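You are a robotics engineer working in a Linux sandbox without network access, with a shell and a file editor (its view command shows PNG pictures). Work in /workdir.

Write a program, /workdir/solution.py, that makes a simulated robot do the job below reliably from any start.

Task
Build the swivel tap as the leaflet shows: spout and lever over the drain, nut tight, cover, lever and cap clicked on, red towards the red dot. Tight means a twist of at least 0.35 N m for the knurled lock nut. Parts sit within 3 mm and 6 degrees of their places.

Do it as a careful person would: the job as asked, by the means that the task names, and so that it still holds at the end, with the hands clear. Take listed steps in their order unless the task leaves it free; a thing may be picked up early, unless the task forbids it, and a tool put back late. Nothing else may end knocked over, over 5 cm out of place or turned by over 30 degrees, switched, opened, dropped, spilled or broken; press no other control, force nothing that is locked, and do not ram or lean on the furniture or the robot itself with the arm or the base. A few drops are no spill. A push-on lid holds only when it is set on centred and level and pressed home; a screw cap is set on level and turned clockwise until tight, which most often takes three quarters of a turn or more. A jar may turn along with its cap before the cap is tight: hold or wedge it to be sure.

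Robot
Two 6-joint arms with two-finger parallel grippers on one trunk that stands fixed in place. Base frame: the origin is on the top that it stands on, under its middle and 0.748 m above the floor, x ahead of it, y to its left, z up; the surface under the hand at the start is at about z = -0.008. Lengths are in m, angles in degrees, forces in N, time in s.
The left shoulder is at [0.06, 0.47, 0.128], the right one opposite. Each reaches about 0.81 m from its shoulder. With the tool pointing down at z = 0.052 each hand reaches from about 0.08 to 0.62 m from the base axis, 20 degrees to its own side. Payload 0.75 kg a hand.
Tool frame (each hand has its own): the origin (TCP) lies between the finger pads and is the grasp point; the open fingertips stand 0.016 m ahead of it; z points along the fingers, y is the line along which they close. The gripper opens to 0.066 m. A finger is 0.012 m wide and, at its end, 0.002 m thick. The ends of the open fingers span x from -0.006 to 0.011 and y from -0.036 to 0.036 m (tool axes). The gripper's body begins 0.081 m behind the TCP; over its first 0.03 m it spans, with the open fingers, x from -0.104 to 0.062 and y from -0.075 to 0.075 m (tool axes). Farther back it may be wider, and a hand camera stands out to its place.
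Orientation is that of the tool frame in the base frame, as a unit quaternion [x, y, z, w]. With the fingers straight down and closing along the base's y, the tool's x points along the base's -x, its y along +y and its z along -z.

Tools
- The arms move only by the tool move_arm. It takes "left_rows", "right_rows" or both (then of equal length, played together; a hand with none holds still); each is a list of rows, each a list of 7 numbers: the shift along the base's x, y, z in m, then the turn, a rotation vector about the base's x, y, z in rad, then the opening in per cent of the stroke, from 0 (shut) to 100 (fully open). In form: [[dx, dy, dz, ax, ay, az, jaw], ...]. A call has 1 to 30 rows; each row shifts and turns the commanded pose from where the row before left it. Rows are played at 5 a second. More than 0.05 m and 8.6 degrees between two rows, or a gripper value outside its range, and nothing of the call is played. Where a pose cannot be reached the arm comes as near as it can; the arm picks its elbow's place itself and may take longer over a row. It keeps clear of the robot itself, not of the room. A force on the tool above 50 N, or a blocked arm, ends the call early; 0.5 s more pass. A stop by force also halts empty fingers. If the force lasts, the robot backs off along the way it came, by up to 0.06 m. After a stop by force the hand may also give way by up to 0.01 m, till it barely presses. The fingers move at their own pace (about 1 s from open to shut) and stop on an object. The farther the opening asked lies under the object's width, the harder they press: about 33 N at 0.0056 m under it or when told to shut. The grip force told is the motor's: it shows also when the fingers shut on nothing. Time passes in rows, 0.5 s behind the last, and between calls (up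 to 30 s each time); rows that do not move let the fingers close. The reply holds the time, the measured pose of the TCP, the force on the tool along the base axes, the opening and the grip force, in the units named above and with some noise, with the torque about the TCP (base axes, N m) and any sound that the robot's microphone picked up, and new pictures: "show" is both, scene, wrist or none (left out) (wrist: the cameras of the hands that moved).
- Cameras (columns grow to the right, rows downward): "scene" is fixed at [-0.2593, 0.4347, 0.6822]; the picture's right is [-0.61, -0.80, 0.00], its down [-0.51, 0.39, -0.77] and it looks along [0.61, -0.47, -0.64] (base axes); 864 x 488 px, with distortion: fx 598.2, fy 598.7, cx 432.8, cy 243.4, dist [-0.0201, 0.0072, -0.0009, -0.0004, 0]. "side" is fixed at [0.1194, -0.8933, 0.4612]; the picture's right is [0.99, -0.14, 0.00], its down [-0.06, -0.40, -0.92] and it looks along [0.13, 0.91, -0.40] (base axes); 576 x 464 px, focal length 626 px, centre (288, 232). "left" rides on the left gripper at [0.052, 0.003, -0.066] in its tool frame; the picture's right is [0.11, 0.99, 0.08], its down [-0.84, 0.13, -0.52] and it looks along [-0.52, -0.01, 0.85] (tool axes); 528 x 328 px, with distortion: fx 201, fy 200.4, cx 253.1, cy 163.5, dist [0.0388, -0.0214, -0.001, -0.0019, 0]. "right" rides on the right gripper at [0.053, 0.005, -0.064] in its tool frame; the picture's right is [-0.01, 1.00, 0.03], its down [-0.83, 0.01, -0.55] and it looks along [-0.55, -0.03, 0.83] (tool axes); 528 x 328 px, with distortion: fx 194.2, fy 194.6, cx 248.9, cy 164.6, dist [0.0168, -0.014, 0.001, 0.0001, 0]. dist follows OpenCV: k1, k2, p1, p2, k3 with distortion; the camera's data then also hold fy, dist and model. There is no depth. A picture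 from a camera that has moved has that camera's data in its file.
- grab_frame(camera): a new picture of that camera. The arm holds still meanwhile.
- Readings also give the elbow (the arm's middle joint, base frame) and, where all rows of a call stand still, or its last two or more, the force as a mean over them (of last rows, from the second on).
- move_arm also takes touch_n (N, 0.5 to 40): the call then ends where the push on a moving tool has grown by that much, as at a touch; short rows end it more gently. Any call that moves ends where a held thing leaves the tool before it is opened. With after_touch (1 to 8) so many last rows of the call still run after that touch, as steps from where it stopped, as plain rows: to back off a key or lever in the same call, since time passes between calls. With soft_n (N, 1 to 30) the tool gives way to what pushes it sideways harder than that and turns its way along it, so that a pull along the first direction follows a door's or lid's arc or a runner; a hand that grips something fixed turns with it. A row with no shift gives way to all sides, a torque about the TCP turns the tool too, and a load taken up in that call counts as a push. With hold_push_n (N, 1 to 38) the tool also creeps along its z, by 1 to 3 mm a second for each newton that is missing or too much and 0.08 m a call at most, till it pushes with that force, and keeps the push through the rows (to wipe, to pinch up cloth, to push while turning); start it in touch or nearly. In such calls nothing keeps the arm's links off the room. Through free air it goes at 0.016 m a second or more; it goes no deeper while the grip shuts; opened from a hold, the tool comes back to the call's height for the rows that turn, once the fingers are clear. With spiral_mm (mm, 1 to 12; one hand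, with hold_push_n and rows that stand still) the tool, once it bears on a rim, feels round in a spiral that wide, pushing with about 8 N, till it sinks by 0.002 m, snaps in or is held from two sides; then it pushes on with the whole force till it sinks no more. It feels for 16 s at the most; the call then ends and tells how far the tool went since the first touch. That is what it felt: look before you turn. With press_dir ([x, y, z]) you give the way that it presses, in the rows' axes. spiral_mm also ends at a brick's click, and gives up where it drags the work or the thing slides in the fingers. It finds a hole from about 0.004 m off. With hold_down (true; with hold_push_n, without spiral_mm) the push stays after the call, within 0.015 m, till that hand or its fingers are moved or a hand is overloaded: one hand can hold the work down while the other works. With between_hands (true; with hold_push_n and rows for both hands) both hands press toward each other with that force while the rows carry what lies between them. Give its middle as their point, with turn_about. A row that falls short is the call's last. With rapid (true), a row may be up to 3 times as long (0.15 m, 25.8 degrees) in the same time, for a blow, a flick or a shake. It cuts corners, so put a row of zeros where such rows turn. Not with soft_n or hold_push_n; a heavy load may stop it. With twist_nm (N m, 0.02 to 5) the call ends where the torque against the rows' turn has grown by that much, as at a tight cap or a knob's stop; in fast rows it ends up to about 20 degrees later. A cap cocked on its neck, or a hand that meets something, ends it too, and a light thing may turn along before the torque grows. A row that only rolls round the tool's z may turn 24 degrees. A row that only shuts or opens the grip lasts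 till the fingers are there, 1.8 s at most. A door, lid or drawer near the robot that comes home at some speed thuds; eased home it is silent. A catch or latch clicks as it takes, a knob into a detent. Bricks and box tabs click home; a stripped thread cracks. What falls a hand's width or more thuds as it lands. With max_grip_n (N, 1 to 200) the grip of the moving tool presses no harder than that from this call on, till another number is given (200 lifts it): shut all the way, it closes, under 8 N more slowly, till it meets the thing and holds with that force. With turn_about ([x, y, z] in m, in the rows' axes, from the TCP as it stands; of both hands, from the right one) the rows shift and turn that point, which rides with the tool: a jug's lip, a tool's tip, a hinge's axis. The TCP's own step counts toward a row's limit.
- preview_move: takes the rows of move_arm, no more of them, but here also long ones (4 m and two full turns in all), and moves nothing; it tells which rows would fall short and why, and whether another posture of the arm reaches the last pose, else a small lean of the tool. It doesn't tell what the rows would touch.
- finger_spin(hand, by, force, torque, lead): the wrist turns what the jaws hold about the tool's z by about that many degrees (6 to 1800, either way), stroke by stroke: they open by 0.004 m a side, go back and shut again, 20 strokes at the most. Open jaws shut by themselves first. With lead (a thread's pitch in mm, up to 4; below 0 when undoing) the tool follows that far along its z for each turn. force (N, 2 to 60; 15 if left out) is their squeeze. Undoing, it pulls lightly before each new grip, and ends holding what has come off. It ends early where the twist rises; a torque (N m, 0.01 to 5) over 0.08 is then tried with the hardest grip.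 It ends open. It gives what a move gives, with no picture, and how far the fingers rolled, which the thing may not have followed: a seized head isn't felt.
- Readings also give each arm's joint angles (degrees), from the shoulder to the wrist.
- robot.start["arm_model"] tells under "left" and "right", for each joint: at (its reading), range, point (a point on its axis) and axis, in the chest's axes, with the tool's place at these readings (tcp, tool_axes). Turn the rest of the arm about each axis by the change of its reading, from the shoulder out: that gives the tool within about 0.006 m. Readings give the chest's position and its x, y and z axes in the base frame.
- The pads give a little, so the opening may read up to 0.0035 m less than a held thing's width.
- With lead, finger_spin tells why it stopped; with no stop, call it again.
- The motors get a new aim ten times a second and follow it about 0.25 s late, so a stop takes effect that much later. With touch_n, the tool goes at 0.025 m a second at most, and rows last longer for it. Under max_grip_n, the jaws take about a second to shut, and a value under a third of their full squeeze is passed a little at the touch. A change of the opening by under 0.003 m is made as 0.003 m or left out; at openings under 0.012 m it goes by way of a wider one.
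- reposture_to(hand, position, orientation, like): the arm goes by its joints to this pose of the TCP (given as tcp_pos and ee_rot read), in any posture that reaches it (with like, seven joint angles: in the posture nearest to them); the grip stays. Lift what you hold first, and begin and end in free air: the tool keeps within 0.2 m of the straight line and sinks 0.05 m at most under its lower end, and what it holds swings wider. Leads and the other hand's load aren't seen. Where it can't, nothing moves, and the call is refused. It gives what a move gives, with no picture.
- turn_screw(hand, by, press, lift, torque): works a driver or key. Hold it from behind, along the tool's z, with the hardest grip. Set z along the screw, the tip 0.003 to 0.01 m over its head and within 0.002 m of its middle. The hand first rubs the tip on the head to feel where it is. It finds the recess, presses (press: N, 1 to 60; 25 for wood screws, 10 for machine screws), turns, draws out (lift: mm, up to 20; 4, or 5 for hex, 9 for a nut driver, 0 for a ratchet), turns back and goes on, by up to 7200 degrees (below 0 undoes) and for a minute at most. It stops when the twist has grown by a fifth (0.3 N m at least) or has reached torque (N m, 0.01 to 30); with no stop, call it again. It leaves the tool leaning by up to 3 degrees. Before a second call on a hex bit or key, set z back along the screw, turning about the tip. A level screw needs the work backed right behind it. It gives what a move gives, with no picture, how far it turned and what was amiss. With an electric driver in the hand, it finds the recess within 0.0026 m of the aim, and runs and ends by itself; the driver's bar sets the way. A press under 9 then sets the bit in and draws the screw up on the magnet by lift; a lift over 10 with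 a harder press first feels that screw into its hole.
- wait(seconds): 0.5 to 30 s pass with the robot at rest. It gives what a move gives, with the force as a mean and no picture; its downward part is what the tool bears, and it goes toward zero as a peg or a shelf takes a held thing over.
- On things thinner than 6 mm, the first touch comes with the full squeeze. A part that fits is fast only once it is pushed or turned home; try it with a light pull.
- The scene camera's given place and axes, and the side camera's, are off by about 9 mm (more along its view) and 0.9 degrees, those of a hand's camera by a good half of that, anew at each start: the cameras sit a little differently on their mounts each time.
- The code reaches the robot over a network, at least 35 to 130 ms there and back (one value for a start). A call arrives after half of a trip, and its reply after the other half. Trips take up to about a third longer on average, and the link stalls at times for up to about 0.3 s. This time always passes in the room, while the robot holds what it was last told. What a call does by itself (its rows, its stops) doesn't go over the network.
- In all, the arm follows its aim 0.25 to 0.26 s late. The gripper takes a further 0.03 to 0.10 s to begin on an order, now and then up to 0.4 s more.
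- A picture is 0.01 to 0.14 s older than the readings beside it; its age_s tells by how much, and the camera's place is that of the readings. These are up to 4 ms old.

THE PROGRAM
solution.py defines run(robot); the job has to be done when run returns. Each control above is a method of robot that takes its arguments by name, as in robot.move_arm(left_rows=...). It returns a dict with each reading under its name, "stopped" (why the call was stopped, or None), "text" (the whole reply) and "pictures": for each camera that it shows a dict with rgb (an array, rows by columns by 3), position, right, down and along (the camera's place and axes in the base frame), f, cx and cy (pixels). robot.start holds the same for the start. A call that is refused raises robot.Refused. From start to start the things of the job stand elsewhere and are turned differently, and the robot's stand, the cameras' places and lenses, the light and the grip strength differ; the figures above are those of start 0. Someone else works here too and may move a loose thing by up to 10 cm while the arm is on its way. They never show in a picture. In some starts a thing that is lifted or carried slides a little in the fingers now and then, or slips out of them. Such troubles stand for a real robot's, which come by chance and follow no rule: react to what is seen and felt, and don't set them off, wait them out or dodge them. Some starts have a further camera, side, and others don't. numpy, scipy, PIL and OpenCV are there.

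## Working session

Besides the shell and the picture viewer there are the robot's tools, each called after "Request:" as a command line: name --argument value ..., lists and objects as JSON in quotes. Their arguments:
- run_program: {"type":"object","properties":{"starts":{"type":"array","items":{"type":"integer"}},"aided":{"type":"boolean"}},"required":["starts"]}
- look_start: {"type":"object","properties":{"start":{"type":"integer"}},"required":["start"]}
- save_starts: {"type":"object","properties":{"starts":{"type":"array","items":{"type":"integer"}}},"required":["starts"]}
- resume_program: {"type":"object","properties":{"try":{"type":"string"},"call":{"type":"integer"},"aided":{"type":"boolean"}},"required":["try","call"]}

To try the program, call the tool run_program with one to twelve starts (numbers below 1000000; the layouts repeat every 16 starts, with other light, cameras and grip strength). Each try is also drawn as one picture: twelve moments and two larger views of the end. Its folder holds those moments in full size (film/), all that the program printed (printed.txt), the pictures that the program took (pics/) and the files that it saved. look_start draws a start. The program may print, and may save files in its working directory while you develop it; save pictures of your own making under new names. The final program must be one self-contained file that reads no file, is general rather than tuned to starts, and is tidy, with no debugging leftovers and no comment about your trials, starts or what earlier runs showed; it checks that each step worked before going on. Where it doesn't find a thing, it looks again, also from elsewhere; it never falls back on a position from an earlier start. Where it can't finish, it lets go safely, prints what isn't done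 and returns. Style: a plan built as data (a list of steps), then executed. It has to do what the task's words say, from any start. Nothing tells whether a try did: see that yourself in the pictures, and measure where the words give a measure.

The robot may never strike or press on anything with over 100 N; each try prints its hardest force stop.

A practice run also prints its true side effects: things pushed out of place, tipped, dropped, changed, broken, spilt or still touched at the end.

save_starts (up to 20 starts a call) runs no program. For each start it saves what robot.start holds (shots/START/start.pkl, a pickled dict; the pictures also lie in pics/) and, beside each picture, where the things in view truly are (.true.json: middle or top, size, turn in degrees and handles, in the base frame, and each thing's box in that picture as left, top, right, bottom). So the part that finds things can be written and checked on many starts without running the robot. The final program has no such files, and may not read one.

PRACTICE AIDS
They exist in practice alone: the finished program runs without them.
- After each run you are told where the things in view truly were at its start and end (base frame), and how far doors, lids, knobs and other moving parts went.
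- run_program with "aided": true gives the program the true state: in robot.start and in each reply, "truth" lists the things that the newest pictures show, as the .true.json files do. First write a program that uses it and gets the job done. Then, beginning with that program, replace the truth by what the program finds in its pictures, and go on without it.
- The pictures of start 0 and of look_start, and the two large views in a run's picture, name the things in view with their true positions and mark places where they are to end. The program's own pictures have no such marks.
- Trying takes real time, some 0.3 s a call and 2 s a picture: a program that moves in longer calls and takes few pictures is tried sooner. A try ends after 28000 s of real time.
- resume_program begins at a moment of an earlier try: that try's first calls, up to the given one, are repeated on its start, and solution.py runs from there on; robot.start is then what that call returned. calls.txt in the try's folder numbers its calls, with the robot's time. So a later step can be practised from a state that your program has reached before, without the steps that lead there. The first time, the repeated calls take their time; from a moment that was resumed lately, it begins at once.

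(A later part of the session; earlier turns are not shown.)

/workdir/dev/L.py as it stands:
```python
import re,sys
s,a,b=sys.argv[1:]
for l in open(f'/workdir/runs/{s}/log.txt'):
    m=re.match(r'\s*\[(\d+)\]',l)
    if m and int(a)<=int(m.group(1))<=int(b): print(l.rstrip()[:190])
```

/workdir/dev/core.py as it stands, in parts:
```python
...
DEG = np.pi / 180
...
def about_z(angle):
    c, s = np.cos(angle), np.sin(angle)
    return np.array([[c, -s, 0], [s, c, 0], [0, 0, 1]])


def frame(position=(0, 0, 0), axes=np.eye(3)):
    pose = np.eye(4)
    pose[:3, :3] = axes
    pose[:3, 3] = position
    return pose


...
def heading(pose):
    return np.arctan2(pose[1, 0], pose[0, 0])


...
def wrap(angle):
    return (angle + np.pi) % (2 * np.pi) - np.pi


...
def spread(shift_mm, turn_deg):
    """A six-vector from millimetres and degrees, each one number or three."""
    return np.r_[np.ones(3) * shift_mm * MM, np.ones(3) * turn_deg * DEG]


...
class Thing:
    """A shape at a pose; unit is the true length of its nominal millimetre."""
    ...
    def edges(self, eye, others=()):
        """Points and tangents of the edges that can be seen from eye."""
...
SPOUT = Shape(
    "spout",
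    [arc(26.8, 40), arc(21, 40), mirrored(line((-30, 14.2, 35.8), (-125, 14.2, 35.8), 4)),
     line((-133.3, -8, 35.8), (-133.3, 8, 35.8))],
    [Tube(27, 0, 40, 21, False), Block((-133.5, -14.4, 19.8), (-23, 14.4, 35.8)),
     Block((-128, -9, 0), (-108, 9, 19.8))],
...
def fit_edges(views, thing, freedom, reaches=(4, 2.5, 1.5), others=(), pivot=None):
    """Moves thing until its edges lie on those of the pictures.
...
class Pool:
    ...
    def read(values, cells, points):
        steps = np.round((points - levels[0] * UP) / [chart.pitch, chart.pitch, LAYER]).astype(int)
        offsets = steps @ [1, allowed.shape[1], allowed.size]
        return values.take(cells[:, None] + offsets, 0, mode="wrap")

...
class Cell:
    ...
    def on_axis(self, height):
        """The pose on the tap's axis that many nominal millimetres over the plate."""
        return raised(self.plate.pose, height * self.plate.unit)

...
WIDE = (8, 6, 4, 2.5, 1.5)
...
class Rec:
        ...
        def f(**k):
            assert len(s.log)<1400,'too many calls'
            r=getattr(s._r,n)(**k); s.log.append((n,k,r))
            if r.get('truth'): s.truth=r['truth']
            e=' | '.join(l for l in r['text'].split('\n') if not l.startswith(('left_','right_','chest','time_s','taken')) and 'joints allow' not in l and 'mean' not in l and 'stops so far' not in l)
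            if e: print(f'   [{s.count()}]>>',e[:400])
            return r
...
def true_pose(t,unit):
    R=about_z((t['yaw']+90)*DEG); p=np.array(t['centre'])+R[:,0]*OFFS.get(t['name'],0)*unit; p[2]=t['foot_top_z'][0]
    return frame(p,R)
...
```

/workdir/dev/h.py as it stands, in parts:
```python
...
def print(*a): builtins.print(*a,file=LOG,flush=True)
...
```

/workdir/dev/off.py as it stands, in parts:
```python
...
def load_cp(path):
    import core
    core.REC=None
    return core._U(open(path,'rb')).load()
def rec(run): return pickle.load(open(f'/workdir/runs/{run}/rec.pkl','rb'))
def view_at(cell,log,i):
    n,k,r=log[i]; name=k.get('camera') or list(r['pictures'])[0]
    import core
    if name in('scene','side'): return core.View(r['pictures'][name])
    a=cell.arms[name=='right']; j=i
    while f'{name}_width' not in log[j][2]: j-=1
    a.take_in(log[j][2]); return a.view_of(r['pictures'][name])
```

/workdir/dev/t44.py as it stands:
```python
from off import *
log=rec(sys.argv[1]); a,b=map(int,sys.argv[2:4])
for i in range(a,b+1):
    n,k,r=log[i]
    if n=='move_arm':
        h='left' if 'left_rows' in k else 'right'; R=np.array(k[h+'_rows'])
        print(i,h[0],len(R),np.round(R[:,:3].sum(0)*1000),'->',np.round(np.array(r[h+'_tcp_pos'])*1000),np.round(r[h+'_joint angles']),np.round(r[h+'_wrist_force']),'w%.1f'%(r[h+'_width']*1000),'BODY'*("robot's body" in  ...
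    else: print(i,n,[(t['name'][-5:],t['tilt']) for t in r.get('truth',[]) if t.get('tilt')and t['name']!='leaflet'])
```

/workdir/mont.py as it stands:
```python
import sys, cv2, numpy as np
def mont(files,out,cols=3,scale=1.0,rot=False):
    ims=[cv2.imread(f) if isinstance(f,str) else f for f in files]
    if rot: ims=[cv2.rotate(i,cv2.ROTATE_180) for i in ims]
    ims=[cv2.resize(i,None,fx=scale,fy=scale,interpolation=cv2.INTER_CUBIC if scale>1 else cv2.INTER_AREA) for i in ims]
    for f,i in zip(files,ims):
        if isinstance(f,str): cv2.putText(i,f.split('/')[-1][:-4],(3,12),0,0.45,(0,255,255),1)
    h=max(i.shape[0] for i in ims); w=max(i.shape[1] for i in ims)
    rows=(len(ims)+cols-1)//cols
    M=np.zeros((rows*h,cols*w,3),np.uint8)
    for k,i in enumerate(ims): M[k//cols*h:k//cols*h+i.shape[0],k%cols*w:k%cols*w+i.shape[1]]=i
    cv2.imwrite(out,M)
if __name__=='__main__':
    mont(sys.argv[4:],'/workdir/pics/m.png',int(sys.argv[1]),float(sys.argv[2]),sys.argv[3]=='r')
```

```bash
cd /workdir/dev; cat > t50.py <<'E'
from off import *
log=rec(sys.argv[1]); last=None
for i,(n,k,r) in enumerate(log):
    for t in r.get('truth') or []:
        if sys.argv[2] in t['name']:
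            c=np.r_[t['centre'],t['yaw']/1000,t['tilt']/1000]
            if last is None or np.abs(c-last).max()>0.0025: print('prev',globals().get('j'),'now',i,np.round(c*1000))
            last=c; j=i
E
python3 t50.py 046_start114 spout; python3 t50.py 046_start114 cover | tail -5; python3 L.py 046_start114 158 203 | grep -v " own \|press\| tap " | cut -c1-150; python3 t44.py 046_start114 162 182
```

```text
prev None now 0 [425. 273.  10. 180.   0.]
prev 124 now 125 [ 427.  273.   10. -180.    0.]
prev 125 now 126 [ 425.  274.   32. -180.    0.]
prev 127 now 128 [ 345.   50.  152. -120.    3.]
prev 128 now 129 [ 295.  -11.  138. -102.    1.]
prev 133 now 134 [ 296.   -5.  114. -102.    7.]
prev 134 now 135 [ 295.   -5.  118. -102.    8.]
prev 137 now 138 [ 295.   -6.  116. -102.    8.]
prev 138 now 139 [ 297.  -10.  116. -103.    9.]
prev 139 now 140 [ 300.  -12.  117. -102.    1.]
prev 141 now 142 [ 298.  -10.  113. -102.    0.]
prev 143 now 144 [ 299.  -10.  108. -102.    0.]
prev 145 now 146 [ 299.  -10.   98. -103.    0.]
prev 146 now 147 [ 299.  -10.   90. -102.    1.]
prev 147 now 148 [ 299.  -10.   82. -102.    1.]
prev 148 now 149 [ 299.  -10.   77. -102.    1.]
prev 153 now 154 [ 300.  -10.   64. -103.    1.]
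prev 194 now 195 [299. -14.  61. -97.   0.]
prev 195 now 196 [ 300.  -10.   62. -104.    0.]
prev 196 now 197 [322. -65.  61. -33.   1.]
prev 465 now 466 [320. -64.  61. -36.   1.]
prev 468 now 469 [ 303.    0.   61. -115.    2.]
prev 394 now 395 [350. -22. 109. 166.   0.]
prev 395 now 396 [351. -22. 106. 166.   1.]
prev 396 now 397 [351. -22. 103. 166.   1.]
prev 468 now 469 [350. -22. 108. 166.   7.]
prev 531 now 532 [351. -21. 102. 168.   0.]
[158]   firm spout [-2.3 0.6 1.6 | -0.1 -0.1 0.0] 0.68/149 lean 1.3 true-est [-2.  1. -1.] yaw -1 tilt 2
[158] load spout [-2.3 0.6 1.6 | -0.1 -0.1 0.0] 0.68/149 lean 1.3 true-est [-2.  1. -1.] yaw -1 tilt 2 l w30.0 g33 F[ 2. -2. -2.]
[158] home? [0.0 0.3 0.6 | -0.8 -1.0 -0.2] False
[162] SEAT spout [1.1 -0.7 -2.7 | -0.0 -0.0 -1.1] 0.57/231 lean 0.0 true-est [-3.  2.  2.] yaw 0 tilt 2
[163] == slide ring left 1.63 True -10
[168] measure slide ring [-1.1 -1.2 1.9 | 0.0 -0.0 -0.0] 0.87/183 lean 0.0 true-est [-2.  2.  2.] yaw 0 tilt 0
[170] measure slide ring [1.3 0.2 1.9 | 0.0 0.0 -0.0] 0.84/182 lean 0.0 true-est [-2.  2.  2.] yaw 0 tilt 0
[173] closed [-0.3 0.8 2.1 | -0.0 0.0 0.2] l w49.6 g33 F[ 0.  2. 12.]
[175] load slide ring [1.2 -0.1 1.9 | 0.0 0.0 -0.0] 0.87/162 lean 0.4 true-est [-2.  2.  1.] yaw 0 tilt 0 l w49.6 g33 F[-0.  2.  1.]
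[177] posts 22 0.266
[181] load slide ring [-0.2 0.1 0.4 | 0.0 0.0 -0.0] 0.69/271 lean 0.2 true-est [-3.  2.  2.] yaw 0 tilt 1 l w49.6 g33 F[-2.  4. -1.]
[188] over [-1.5 2.2 5.0 | -6.8 -4.1 0.1] l w49.6 g32 F[ 1. -0. -1.]
[189] touch [-2.2 1.6 1.8 | -7.0 -4.0 0.1] l w49.6 g32 F[ 1. -3.  3.]
[190] slid [0.7 -2.2 -1.0 | -7.1 -4.2 0.1] l w49.6 g32 F[-8. 12. -1.]
[191] level [0.9 -2.1 -5.8 | -0.3 -0.3 -0.2] l w49.6 g32 F[-8. 13. -4.]
[192] in [-0.6 0.7 -10.8 | 0.4 0.1 -0.1] l w49.6 g33 F[ 5. -9.  2.]
[193] down 1.5 0 [0.1 -0.0 0.5 | 0.0 -0.1 -0.1] l w49.6 g33 F[ 4. -6.  2.] [0. 0. 0.]
[194] down 1 0 [0.1 -0.0 0.4 | 0.0 -0.1 -0.1] l w49.6 g33 F[ 3. -5.  2.] [0. 0. 0.]
[195] down 4 1 [0.2 0.3 -0.7 | -0.0 -0.3 -0.1] l w49.6 g32 F[ 4. -6.  6.] [0. 0. 0.]
[196] down 5 2 [0.1 0.0 -0.6 | -0.1 -0.2 0.1] l w49.6 g33 F[ 4. -8.  6.] [0. 0. 0.]
[199]   firm slide ring [0.2 -0.2 -0.2 | 0.0 0.0 0.0] 0.57/168 lean 0.4 true-est [-3.  3.  3.] yaw 0 tilt 0
[199] load slide ring [0.2 -0.2 -0.2 | 0.0 0.0 0.0] 0.57/168 lean 0.4 true-est [-3.  3.  3.] yaw 0 tilt 0 l w49.6 g32 F[ 3. -6.  2.]
[199] home? [0.6 0.1 0.4 | -0.1 -0.4 -0.0] False
[203] SEAT slide ring [0.2 -0.1 0.1 | -0.0 0.0 -0.0] 0.65/237 lean 0.0 true-est [-2.  3.  2.] yaw 0 tilt 2
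162 grab_frame [('spout', 2)]
163 grab_frame [('spout', 2)]
164 r 30 [ -91. -314.   87.] -> [ 282. -441.  277.] [  5. -25.   0. 105.   2. 100.  -4.] [4. 1. 3.] w66.0 
165 r 6 [-12. -17.   6.] -> [ 267. -459.  284.] [  4. -27.   0. 105.  -1. 103.   3.] [1. 1. 2.] w66.0 
166 l 30 [-167.  214.  -34.] -> [148. 202. 110.] [ 69.  -8.   0. 122.   5.  69. -89.] [ 2. -4.  1.] w66.0 
167 l 11 [-27.  44. -68.] -> [118. 248.  42.] [  69.   -8.    0.  138.    8.   55. -116.] [ 2. -2. -1.] w66.0 
168 grab_frame [('spout', 2)]
169 l 5 [ -3.  -0. -25.] -> [115. 248.  18.] [  70.   -4.    0.  141.   10.   49. -117.] [ 2. -3. -2.] w66.0 
170 grab_frame [('spout', 2)]
171 l 5 [ -1.   0. -10.] -> [113. 248.   8.] [  70.   -3.    0.  142.   10.   46. -118.] [-1. -1.  6.] w65.6 
172 l 3 [ 1.  0. -2.] -> [113. 248.   8.] [  70.   -3.    0.  142.   10.   46. -118.] [ 0. -1. 12.] w66.0 
173 l 2 [0. 0. 0.] -> [114. 249.   8.] [  70.   -3.    0.  142.   10.   46. -118.] [ 0.  2. 12.] w49.6 
174 l 6 [ 0. -0. 26.] -> [114. 250.  34.] [  70.   -8.    0.  140.    9.   52. -116.] [-0.  2.  1.] w49.6 
175 grab_frame [('spout', 2)]
176 l 30 [ 243. -269.  107.] -> [354. -22. 131.] [60. 41.  0. 48. -4. 83.  5.] [-6. 10. -1.] w49.6 
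177 l 3 [-4. -1.  4.] -> [354. -22. 131.] [60. 41.  0. 48. -4. 83.  5.] [-2.  4. -1.] w49.6 
178 r 30 [  54.  295. -100.] -> [ 322. -165.  184.] [ 38.  -8.   0. 115.  32.  48. -57.] [1. 1. 3.] w66.0 
179 r 1 [ 2. -1.  6.] -> [ 322. -165.  184.] [ 38.  -8.   0. 115.  32.  48. -57.] [ 1.  3. -1.] w66.0 
180 grab_frame [('spout', 2), (' ring', 1)]
181 grab_frame [('spout', 2), (' ring', 1)]
182 l 5 [-2.  3. -9.] -> [351. -21. 119.] [60. 33.  0. 64. -4. 66.  5.] [ 2. -1. -1.] w49.6 
```

```bash
cd /workdir/dev; cat > t51.py <<'E'
from off import *
from core import *
import re
ARM=replace(SPOUT,edges=SPOUT.edges[2:])
ims=[]
for run_ in sys.argv[1:]:
    log=rec(run_); txt=open(f'../runs/{run_}/log.txt').read(); o=[]
    cps=sorted(int(f.split('_')[-1][:-4]) for f in glob.glob(f'../runs/{run_}/cp_*.pkl'))
    for n,kind in re.findall(r'^\[(\d+)\] (SEAT|swing|nut lock)',txt,re.M)[1:]:
        n=int(n); cell=load_cp(f'../runs/{run_}/cp_{min(c for c in cps if c>=n)}.pkl')[0]
        views=[view_at(cell,log,i) for i in ((n-1,n) if kind=='SEAT' else (n,))]
        sp=cell.built[1]; others=[t for t in cell.things if t is not sp]; seat=cell.on_axis(44)
        T=[t for t in log[n][2].get('truth') or [] if 'spout' in t['name']]
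        ta=wrap(heading(true_pose(T[0],sp.unit))-heading(seat))/DEG if T else 999
        t0=time.time()
        F=[fit_edges(views,Thing(ARM,seat@frame(axes=about_z(a*DEG)),sp.unit),spread((0.3,0.3,1),(0,0,5)),WIDE,others) for a in range(0,360,6)]
        A=np.array([wrap(heading(f.thing.pose)-heading(seat))/DEG for f in F]); M=np.array([f.matched-0.35*f.shown for f in F]); k=M.argmax(); far=np.flatnonzero(np.abs(A-A[k])>5); j=far[M[far].argmax()]
        o.append(f'{kind[0]} {ta:.0f}/{A[k]:.0f} {F[k].matched}/{F[k].shown} ({A[j]:.0f} {F[j].matched}/{F[j].shown})')
    print(run_,' | '.join(o),round(time.time()-t0,1))
E
python3 t51.py 046_start114 046_start112 046_start201 046_start203 046_start205
```

```text
046_start114 S -1/-1 59/98 (114 17/47) | S 69/69 41/81 (-68 24/70) | S 69/68 54/91 (62 43/100) | S 69/69 38/79 (89 6/28) | n 69/68 33/46 (96 11/20) | n 69/68 33/46 (86 12/33) | s 69/68 18/23 (61 13/23) | s 69/66 16/22 (99 15/28) | S 69/68 54/73 (89 9/27) | S -13/-14 53/63 (157 17/51) | S -13/-14 46/59 (154 17/33) 1.3
046_start112 S -0/1 74/104 (-134 20/43) | S 1/1 73/93 (43 19/49) | S 1/1 81/104 (85 31/80) | S 1/1 45/52 (72 6/12) | n 1/1 46/51 (102 4/14) | n 1/1 49/51 (100 3/14) | s 1/1 44/52 (92 14/26) | S 1/2 49/52 (-14 23/57) | S -0/-1 39/51 (5 23/50) | S -0/-1 43/53 (-137 14/30) 1.3
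046_start201 S -2/-0 53/88 (108 18/49) | S -2/-1 71/100 (15 35/100) | S -2/-1 80/103 (-82 22/65) | S -2/-1 86/104 (73 16/48) | n -2/-2 31/31 (126 6/20) | n -2/-2 25/25 (125 5/20) | s -2/-1 32/52 (-158 17/32) | S -2/-1 69/77 (5 35/80) | S -2/-1 57/68 (16 19/70) | S -2/-1 81/101 (-32 17/41) 1.3
046_start203 S -1/-0 83/104 (30 31/83) | S -1/2 70/101 (-154 28/74) | S -1/-1 44/67 (-140 30/60) | S -1/-1 46/61 (-8 37/70) | n -1/-1 41/51 (-23 10/21) | n -1/-1 40/46 (-21 12/20) | s -1/-1 40/52 (169 16/23) | S -1/-0 76/94 (132 31/85) | S -1/0 34/39 (-138 9/23) | S -1/-0 52/58 (-72 6/8) 1.4
046_start205 S -2/-3 52/104 (3 41/104) | S -7/-6 54/83 (-59 26/53) | S -7/-7 56/82 (-16 34/83) | S -7/-7 88/104 (99 33/75) | n -7/-7 20/23 (95 11/29) | n -7/-7 16/18 (-116 11/27) | s -7/-7 31/52 (-102 14/30) | s -0/-1 28/52 (82 13/18) | S -0/-0 82/104 (98 24/62) | S -0/-1 39/41 (152 17/41) | S -0/-3 46/51 (-33 34/78) 1.3
```

```bash
cd /workdir && wc -l src/*.py && cat src/80_handling.py src/90_plan.py
```

```text
   119 src/10_geometry.py
   299 src/20_shapes.py
   235 src/30_vision.py
   229 src/40_arm.py
    65 src/50_calib.py
    38 src/55_table.py
   129 src/57_finding.py
    87 src/58_tumbled.py
   191 src/60_cell.py
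   110 src/65_search.py
   110 src/70_grasps.py
   106 src/75_picking.py
   134 src/77_righting.py
   368 src/80_handling.py
    86 src/90_plan.py
  2306 total
# ---------------------------------------------------------------- fitting parts to the tap

HOVER = 12 * MM
PUSH_LIMIT = 37.0
# how much of the tilt is used, and how far outward and sideways of the axis the part is aimed
APPROACHES = [(1, 0, 0), (0, 0, 0), (1, 0, 1), (1, 0, -1), (0, 1, 0), (0, -1, 0)]


@dataclass
class Fitting:
    """Where a part goes, in nominal millimetres over the plate.

    Its mouth, that far over its underside, has to pass a rim of that radius, which is negative
    where the part goes inside it. With push newtons on it, it is home, unless it has to snap
    over the last millimetres.
    """
    shape: Shape
    seat: float
    rim: float
    radius: float
    mouth: float = 0.0
    push: float = 5.0
    snap: float = 0.0
    tilt: float = 8 * DEG

    @property
    def travel(self):
        """The way from the rim down to the seat."""
        return self.rim - self.mouth - self.seat


def sight_tap(cell, view):
    """Corrects where an arm is thought to be by where its camera sees the plate."""
    hands = [thing for arm in cell.arms if arm.load for thing in (arm.held, arm.fingers)]
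    fit = fit_edges([view], cell.plate, spread(1.5, 0), WIDE[1:], cell.built + cell.loose + hands)
    trace("tap", view.arm.name, cell.plate, fit)
    if fit.share > 0.55 and fit.matched > 30:
        view.arm.shift = view.arm.shift + cell.plate.position - fit.thing.position
        view.arm.correct(view)
    return view


def watch_from_aside(cell, arm, target):
    """Brings the idle hand's camera to where it sees the work of arm from the side."""
    watcher, busy, posts = cell.other(arm), to_world(arm.tool, arm.skin()), []
    for swing, outward, distance in itertools.product(
            range(-40, 41, 20), (48, 38, 28), (0.18, 0.21, 0.25, 0.30)):
        facing = watcher.bearing(target) @ about_z(swing * DEG)
        axes = facing @ about_y(-outward * DEG) @ DOWN
        eye = target - facing @ about_y(25 * DEG)[:, 0] * distance
        goal = frame(eye - axes @ watcher.mount[:3, 3], axes)
        points = to_world(goal, watcher.skin())
        if (watcher.room(goal) > 0 and cell.clearance(points) > 30 * MM
                and cell.table.distance(points).min() > 0
                and length(points[:, None] - busy).min() > 45 * MM):
            behind_finger = (facing[:, 0] @ arm.tool[:3, 1]) ** 4
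            posts.append((distance + 0.05 * behind_finger + abs(swing) * 3e-4 - outward * 1e-4, goal))
    trace("posts", len(posts), min([p[0] for p in posts], default=0))
    if posts:
        cell.travel(watcher, min(posts, key=lambda post: post[0])[1])


def inspect(cell, arm):
    check_load(cell, arm, [sight_tap(cell, each.look()) for each in cell.arms])


def thread_on(arm, fitting, seat, approach):
    """Puts the held part over its rim: low edge first, drawn against the wall, then levelled.

    Tells whether it has begun to go on.
    """
    unit, radius = arm.load.unit, abs(fitting.radius) * arm.load.unit
    mouth = arm.load.pose @ frame(UP * fitting.mouth * unit)
    outward, sideways, _ = arm.bearing(seat[:3, 3]).T
    rim = (seat[:3, 3] + UP * (fitting.rim - fitting.seat) * unit
           + (approach[1] * outward + approach[2] * sideways) * MM)
    tilt = fitting.tilt * approach[0]
    dip = radius * tilt
    toward_wall = outward * np.sign(fitting.radius * tilt)
    drawing = toward_wall * (3.5 if fitting.radius > 0 else 1.5)

    def pose(tilted, away, height):
        place = rim - away * toward_wall * min(2.5 * MM, 0.25 * radius) + UP * height
        return frame(place, turn(-sideways * tilt * tilted) @ seat[:3, :3])

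    start, shares = pose(1, 1, dip + 2.5 * MM), np.linspace(0, 1, 8)[1:]
    arm.move(start @ inverse(mouth), 5 * MM)
    arm.settle(start, spread((*[0.4 + 35 * radius] * 2, 1.5), 1), mouth)
    trace("over", gap(frame(rim, seat[:3, :3]), arm.tool @ mouth), arm)
    arm.guide([between(start, pose(1, 1, -1 * MM), share) for share in shares], mouth, -0.5 * UP)
    trace("touch", gap(frame(rim, seat[:3, :3]), arm.tool @ mouth), arm)
    arm.guide([pose(1, 1 - 1.5 * share, -1.5 * MM) for share in shares], mouth,
              np.outer(shares, drawing) - UP)
    trace("slid", gap(frame(rim, seat[:3, :3]), arm.tool @ mouth), arm)
    arm.guide([pose(1 - share, -0.5, -1.5 * MM - dip * share) for share in shares], mouth,
              drawing - 2 * UP)
    trace("level", gap(frame(rim, seat[:3, :3]), arm.tool @ mouth), arm)
    arm.guide([pose(0, 0, -1.5 * MM - dip - 2 * MM * share) for share in shares[::2]], mouth, -2 * UP)
    trace("in", gap(frame(rim, seat[:3, :3]), arm.tool @ mouth), arm)
    miss = (arm.tool @ mouth)[:3, 3] - rim
    return miss[2] < (-0.5 if length(miss[:2]) < 1.3 * MM else -2.2) * MM


def work_down(arm, fitting, seat):
    """Leads the held part down its guide, wiggling and pushing harder where it catches."""
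    def height():
        return gap(seat, arm.held.pose)[2] - fitting.snap * MM

    push, stalls, trim = 1.5, 0, np.zeros(3)
    for _ in range(45):
        before, axis = height(), frame(trim) @ seat
        near = before < 2 * MM
        aim = max(before - 5 * MM, min(before, 0) - 1 * MM)
        if stalls and (stalls == 1 or not near):
            swings = np.sin(np.arange(1, 17) * np.pi / 4)[:, None] * min(1 + 0.3 * push, 4)
            ways = [about_z(stalls + row // 8 * np.pi / 2)[0] for row in range(16)]
            twists = min(3 * stalls, 13) * DEG * np.sin(np.arange(1, 17) * np.pi / 8)
            poses = [raised(axis, before - (1 + row / 8) * MM) @ frame(axes=about_z(twist))
                     for row, twist in enumerate(twists)]
            arm.guide(poses, arm.load.pose, swings * ways - push * UP)
        else:
            arm.guide([raised(axis, level) for level in np.linspace(before, aim, 4)[1:]],
                      arm.load.pose, -push * UP)
        trace("down", float(push), stalls, gap(seat, arm.held.pose), arm, trim.round(4))
        stray = gap(seat, arm.held.pose)[:3] * [1, 1, 0]
        trim = (0.9 * trim - 0.7 * (stray - stray.clip(-MM, MM))).clip(-6 * MM, 6 * MM)
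        stalls = stalls + 1 if before - height() < 1.2 * MM else 0
        limit = max(fitting.push, 12) if height() > 3 * MM else (
            PUSH_LIMIT if fitting.snap else fitting.push)
        on_rim = gap(seat, arm.held.pose)[2] > (fitting.travel - 2) * arm.load.unit
        if (arm.snapped or height() < -4 * MM or on_rim and stalls > 3
                or push >= limit and stalls > (0 if near else 7)):
            break
        push = np.clip(push + (3 if stalls else 0.5 * (height() - aim) / MM), 1, limit)
    arm.guide([arm.held.pose] * 4, arm.load.pose, np.outer(np.linspace(push, 2, 5)[1:], -UP))


def draw_off(arm, seat, height):
    """Pulls the held part back up its guide to that height over the seat."""
    for pull in range(0, 29, 4):
        now = gap(seat, arm.held.pose)[2]
        if now > height - 2 * MM:
            arm.lead = arm.lead.clip(-FRICTION, FRICTION)
            return
        levels = np.linspace(now, height, int((height - now) / (4 * MM)) + 4)[1:]
        arm.guide([raised(seat, level) for level in levels], arm.load.pose, pull * UP)
    raise Trouble(f"the {arm.load.shape.name} is stuck short of its seat")


def press_on(cell, arm, part):
    """Presses on the top of a part with the fingertips, on either side of what sticks out of it."""
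    top = part.world(UP * part.shape.height)
    arm.set_jaw(part.shape.grip.width * part.unit - 26 * MM)
    goal = arm.within_reach(frame(top + UP * 30 * MM, about_z(heading(arm.tool) + np.pi) @ DOWN))
    touch = frame(top - UP * 6 * part.unit * (part.shape is LEVER), goal[:3, :3])
    arm.move(raised(touch, 5 * MM) @ frame(-PAD), 6 * MM)
    arm.settle(raised(touch, 5 * MM), spread(1, 1), frame(PAD))
    arm.guide([raised(touch, height * MM) for height in (3, 1, 0, -1)], frame(PAD), -2 * UP)
    with suppress(Blocked):
        for push in np.linspace(8, PUSH_LIMIT + 3, 6):
            here = raised(touch, to_world(arm.tool, PAD)[2] - touch[2, 3])
            arm.guide([here] * 3, frame(PAD), -push * UP)
            trace("press", float(push), gap(touch, arm.tool @ frame(PAD)), arm)
    arm.ease()
    arm.rise(cell.top + HOVER - to_world(arm.tool, PAD)[2])
    arm.jaw = 100.0


def fetch(cell, shape, seat):
    """Picks the part up in a hold that suits its seat, setting it down on the way if need be."""
    for _ in range(6):
        part = locate(cell, shape)
        if not part.upright:
            stand_up(cell, part)
            continue
        leg, direct = next_leg(cell, part, seat, cell.top + HOVER - seat[2, 3])
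        trace("==", part, leg.arm.name, leg.cost, direct, float(np.arcsin(leg.hold[2, 0]) / DEG))
        pick(cell, part, leg)
        check_load(cell, leg.arm, [leg.arm.look()])
        if direct:
            return leg.arm, leg.goal
        put_down(cell, leg.arm, leg.goal)
    raise Trouble(f"the {shape.name} does not come to lie well for the tap")


def sight_seat(cell, arm, part):
    """The fit of a part on the tap to what both hands' cameras see."""
    views = [sight_tap(cell, each.look()) for each in cell.arms]
    others = [arm.fingers, *(thing for thing in cell.things if thing is not part)]
    fit = fit_edges(views, part, spread((1, 1, 3), (0, 0, 5 * part.shape.keyed)), WIDE, others)
    trace("SEAT", part, fit)
    return fit


def lead_home(cell, arm, fitting, seat):
    """Brings the held part from over the tap down to its seat, in as many ways as it takes."""
    for approach in APPROACHES:
        inspect(cell, arm)
        entered = thread_on(arm, fitting, seat, approach)
        for _ in range(2 if entered else 0):
            with suppress(Blocked):
                work_down(arm, fitting, seat)
            if arm.snapped:
                return
            inspect(cell, arm)
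            rest = gap(seat, arm.held.pose)[2] / arm.load.unit
            trace("home?", gap(seat, arm.held.pose), arm.snapped)
            if rest < 2.2 + fitting.snap:
                return
            if rest > fitting.travel - 2:
                break
        draw_off(arm, seat, (fitting.travel + 8) * cell.plate.unit)
    raise Trouble(f"the {fitting.shape.name} does not go onto its seat")


def put_on(cell, fitting):
    """Fetches a part, brings it to its seat, lets go and looks whether it has stayed there."""
    seat = cell.on_axis(fitting.seat)
    if fitting.shape is CAP and cell.red_side < 0:
        seat = seat @ frame(axes=about_z(np.pi))
    arm, seat = fetch(cell, fitting.shape, seat)
    hover = raised(seat, cell.top + HOVER - seat[2, 3])
    cell.travel(arm, arm.within_reach(hover @ inverse(arm.load.pose)))
    watch_from_aside(cell, arm, cell.on_axis(fitting.rim)[:3, 3])
    arm.snapped = cell.other(arm).snapped = False
    lead_home(cell, arm, fitting, seat)
    part = arm.held.at(seat)
    cell.built.append(part)
    let_go(arm, cell.top + HOVER - to_world(arm.tool, PAD)[2])
    if sight_seat(cell, arm, part).share < 0.3 and not arm.snapped:
        cell.built.remove(part)
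        cell.lost_at = part.position
        raise Trouble(f"the {part.shape.name} has not stayed on its seat")


def click_home(cell, fitting):
    """Presses the part until it has been heard to snap, or else is seen to be down."""
    part, arm = cell.built[-1], cell.nearer_hand(cell.plate.position)
    for _ in range(3):
        press_on(cell, arm, part)
        if any(each.snapped for each in cell.arms):
            return
    if (sight_seat(cell, arm, part).thing.position - part.position)[2] > fitting.snap * MM:
        raise Trouble(f"the {part.shape.name} does not click home")


def swing_spout(cell, fitting):
    """Looks whether the spout is over the drain, and draws it there by closing the fingers on it."""
    spout = next(thing for thing in cell.built if thing.shape is SPOUT)
    seat, choices = cell.on_axis(fitting.seat), []
    for arm, out, yaw, pitch in itertools.product(cell.arms, (34, 49, 64), (0, np.pi), PITCHES):
        goal = seat @ frame(np.array([-out, 0, 5]) * spout.unit) @ hold_on(spout, yaw, pitch)
        room = min(arm.room(goal), arm.room(raised(goal, 35 * MM)), 12 * DEG)
        if cell.clearance(to_world(goal, arm.skin()), [spout]) > 10 * MM:
            choices.append((room - 0.1 * abs(pitch) + 0.02 * DEG * out, arm, goal))
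    _, arm, goal = max(choices, key=lambda choice: choice[0])
    cell.park(cell.other(arm))
    cell.travel(arm, arm.within_reach(raised(goal, 35 * MM)))
    aim = 0.0
    for attempt in range(5):
        view = sight_tap(cell, arm.look())
        others = [thing for thing in cell.things if thing is not spout]
        fit = max((fit_edges([view], spout.at(seat @ frame(axes=about_z(angle * DEG))),
                             spread(0.3, (0, 0, 5)), WIDE, others) for angle in range(-15, 16, 3)),
                  key=lambda fit: fit.matched)
        trace("swing", spout.at(seat), fit, arm)
        spout.pose = fit.thing.pose
        miss = wrap(heading(spout.pose) - heading(seat))
        if abs(miss) < (1.2 + 0.3 * attempt) * DEG:
            return
        aim -= miss * (attempt > 0)
        grip = seat @ frame(axes=about_z(aim)) @ inverse(seat) @ goal
        arm.move(grip, 8 * MM)
        arm.settle(grip, spread((0.8, 0.8, 2), 1))
        arm.set_jaw(0)
        arm.set_jaw(STROKE)
        arm.rise(35 * MM)
    raise Trouble("the spout does not stay over the drain")


# ---------------------------------------------------------------- the lock nut

TIGHT = 0.39  # N m over the running twist
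LAST_TWIST = 0.62  # N m as the wrist reads it, its own friction included
PITCH = 1.5
TIGHT_SEAT = 96.6
WOUND_BACK = JOINT_LOW[5] + 8 * DEG


def over_nut(arm, nut, tips):
    """The upright tool on the nut's axis, its wrist wound back, its fingertips at that height."""
    tool = arm.within_reach(frame(nut.world(UP * tips) + UP * PAD[2], DOWN))
    axes = tool[:3, :3] @ about_z(WOUND_BACK - arm.joints_for(tool)[5])
    return frame(nut.world(UP * tips), axes) @ frame(-PAD)


def sight_nut(cell, arm, nut):
    """Looks from above how far down the nut is, and takes its axis for that of the tap."""
    cell.travel(arm, over_nut(arm, nut, 42))
    view = sight_tap(cell, arm.look())
    others = [thing for thing in cell.things if thing is not nut]
    fit = fit_edges([view], nut, spread((2, 2, 3), 0), WIDE, others)
    trace("nut", nut, fit, float(cell.plate.local(fit.thing.position)[2]))
    if fit.share < 0.4:
        raise Trouble("the lock nut is not seen on its thread")
    seen = fit.thing.position - nut.position
    arm.shift = arm.shift - seen * [1, 1, 0]
    nut.pose = raised(nut.pose, seen[2])


def grip_nut(arm, nut):
    """Closes the fingers on the nut. Gives the pose of the fingertips."""
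    grip = over_nut(arm, nut, 2)
    arm.follow(arm.sweep(arm.joints, np.r_[arm.joints[:5], WOUND_BACK], 30 * MM))
    arm.move(grip, 6 * MM)
    arm.settle(grip, spread(0.9, 0.7))
    arm.set_jaw(0)
    trace("shut", gap(grip, arm.tool), arm)
    if abs(arm.width - 0.98 * nut.shape.grip.width * nut.unit) > 3.5 * MM:
        raise Trouble("the fingers do not close on the lock nut")
    return grip @ frame(PAD)


def run_down(arm, nut):
    """Turns the nut by one stroke of the wrist. Tells whether the twist rose to tight."""
    tips, angles, tight = grip_nut(arm, nut), np.arange(1, 30) * 7.8 * DEG, False
    lead = PITCH * nut.unit / (2 * np.pi)
    try:
        arm.guide([raised(tips @ frame(axes=about_z(angle)), -lead * angle) for angle in angles],
                  frame(PAD), -2 * UP, twist_nm=TIGHT)
    except Blocked as stop:
        tight = "torque grew" in str(stop)
        if not tight:
            raise
    trace("turn", round((arm.joints[5] - WOUND_BACK) / DEG), tight, arm.torque, gap(tips, arm.tool @ frame(PAD))[:3].round(4), arm)
    nut.pose = raised(nut.pose, -lead * (arm.joints[5] - WOUND_BACK))
    arm.ease()
    arm.set_jaw(STROKE)
    return tight


def last_twist(arm, nut):
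    """Twists the nut in small steps, as the wrist springs back a little after a stop."""
    tips = grip_nut(arm, nut)
    for angle in np.arange(2, 15, 2) * DEG:
        arm.guide([tips @ frame(axes=about_z(angle))] * 2, frame(PAD), -2 * UP)
        trace("twist", arm.torque, gap(tips, arm.tool @ frame(PAD)), arm)
        if arm.torque[2] > LAST_TWIST:
            break
    arm.ease()
    arm.set_jaw(STROKE)


def tighten(cell, fitting):
    """Turns the nut until it is tight and is seen to be down."""
    nut, arm = cell.built[-1], cell.nearer_arm(cell.plate.position)
    cell.park(cell.other(arm))
    sight_nut(cell, arm, nut)
    if not any(run_down(arm, nut) for _ in range(8)):
        raise Trouble("the lock nut does not get tight")
    last_twist(arm, nut)
    by_turns = nut.position
    sight_nut(cell, arm, nut)
    if cell.plate.local((by_turns + nut.position) / 2)[2] > TIGHT_SEAT + 2.6:
        raise Trouble("the lock nut binds short of its seat")
    nut.pose = cell.on_axis(TIGHT_SEAT)


# ---------------------------------------------------------------- the plan

LOWER_RING = Fitting(RING, seat=36, rim=102.5, radius=20)
SWIVEL = Fitting(SPOUT, seat=44, rim=102.5, radius=20)
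UPPER_RING = Fitting(RING, seat=84, rim=102.5, radius=20)
VALVE = Fitting(CARTRIDGE, seat=74, rim=102.5, radius=-15, push=17)
LOCK = Fitting(NUT, seat=100.5, rim=119.6, radius=10.7, mouth=12.2, push=3)
DOME = Fitting(COVER, seat=92, rim=111.3, radius=23, snap=1.5)
HANDLE = Fitting(LEVER, seat=119.8, rim=134, radius=4.5, snap=1.2, tilt=0)
INDEX = Fitting(CAP, seat=143.2, rim=151, radius=4, snap=2.2, tilt=0)

PLAN = [
    ("find the plate and the parts", Cell.survey),
    ("slide the first ring onto the body", put_on, LOWER_RING),
    ("slide the spout on, over the drain", put_on, SWIVEL),
    ("slide the second ring on", put_on, UPPER_RING),
    ("set the cartridge in, its lug in the notch", put_on, VALVE),
    ("set the lock nut on its thread", put_on, LOCK),
    ("tighten the lock nut", tighten, LOCK),
    ("swing the spout over the drain", swing_spout, SWIVEL),
    ("set the cover on", put_on, DOME),
    ("click the cover home", click_home, DOME),
    ("set the lever on, over the drain", put_on, HANDLE),
    ("click the lever home", click_home, HANDLE),
    ("set the cap on, red towards the red dot", put_on, INDEX),
    ("click the cap home", click_home, INDEX),
    ("take the hands clear", Cell.clear),
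]
ATTEMPTS = 6


def set_aside(cell, arm):
    """Stands the held part on a bare place of the table, where it is to be looked at afresh."""
    part, choices = arm.held, []
    for spot, yaw in itertools.product(cell.table.spots[::7], YAWS[::2]):
        goal = frame(spot, about_z(yaw))
        tool = goal @ inverse(arm.load.pose)
        if min(arm.room(tool), arm.room(raised(tool, 50 * MM))) > 8 * DEG:
            points = to_world(tool, arm.skin())
            room = min(cell.clearance(points), cell.table.distance(points).min() + 30 * MM, 50 * MM)
            away = length(gap(arm.tool, tool) * [1, 1, 0, 0, 0, 0.02])
            choices.append((8 * room - away, goal))
    if not choices:
        raise Trouble(f"there is no place to set the {part.shape.name} down")
    lower(cell, arm, max(choices, key=lambda choice: choice[0])[1])
    cell.lost_at = let_go(arm, 50 * MM).middle


def recover(cell):
    """Empties the hands and lifts them clear."""
    for arm in cell.arms:
        arm.mishaps.append(arm.tool)
        with suppress(Trouble):
            arm.ease()
            cell.back_away(arm)
            if arm.load and arm.width > 5 * MM:
                cell.park(cell.other(arm))
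                set_aside(cell, arm)
        if arm.load:
            cell.lost_at, arm.load = arm.held.position, None
        with suppress(Trouble):
            arm.set_jaw(STROKE)
            arm.rise(max(0.19 - arm.tool[2, 3], 0))


def carry_out(cell, name, step, *arguments):
    """Tries one step of the plan until it has worked. Tells whether it has."""
    for _ in range(ATTEMPTS):
        try:
            step(cell, *arguments)
            print(f"Done: {name}.")
            return True
        except Trouble as trouble:
            print(f"Trouble with the step '{name}': {trouble}.")
            recover(cell)
    return False


def run(robot):
    cell = Cell(robot)
    for index, step in enumerate(PLAN):
        if not carry_out(cell, *step):
            with suppress(Trouble):
                cell.clear()
            print("Not done:", "; ".join(name for name, *_ in PLAN[index:-1]))
            return
```

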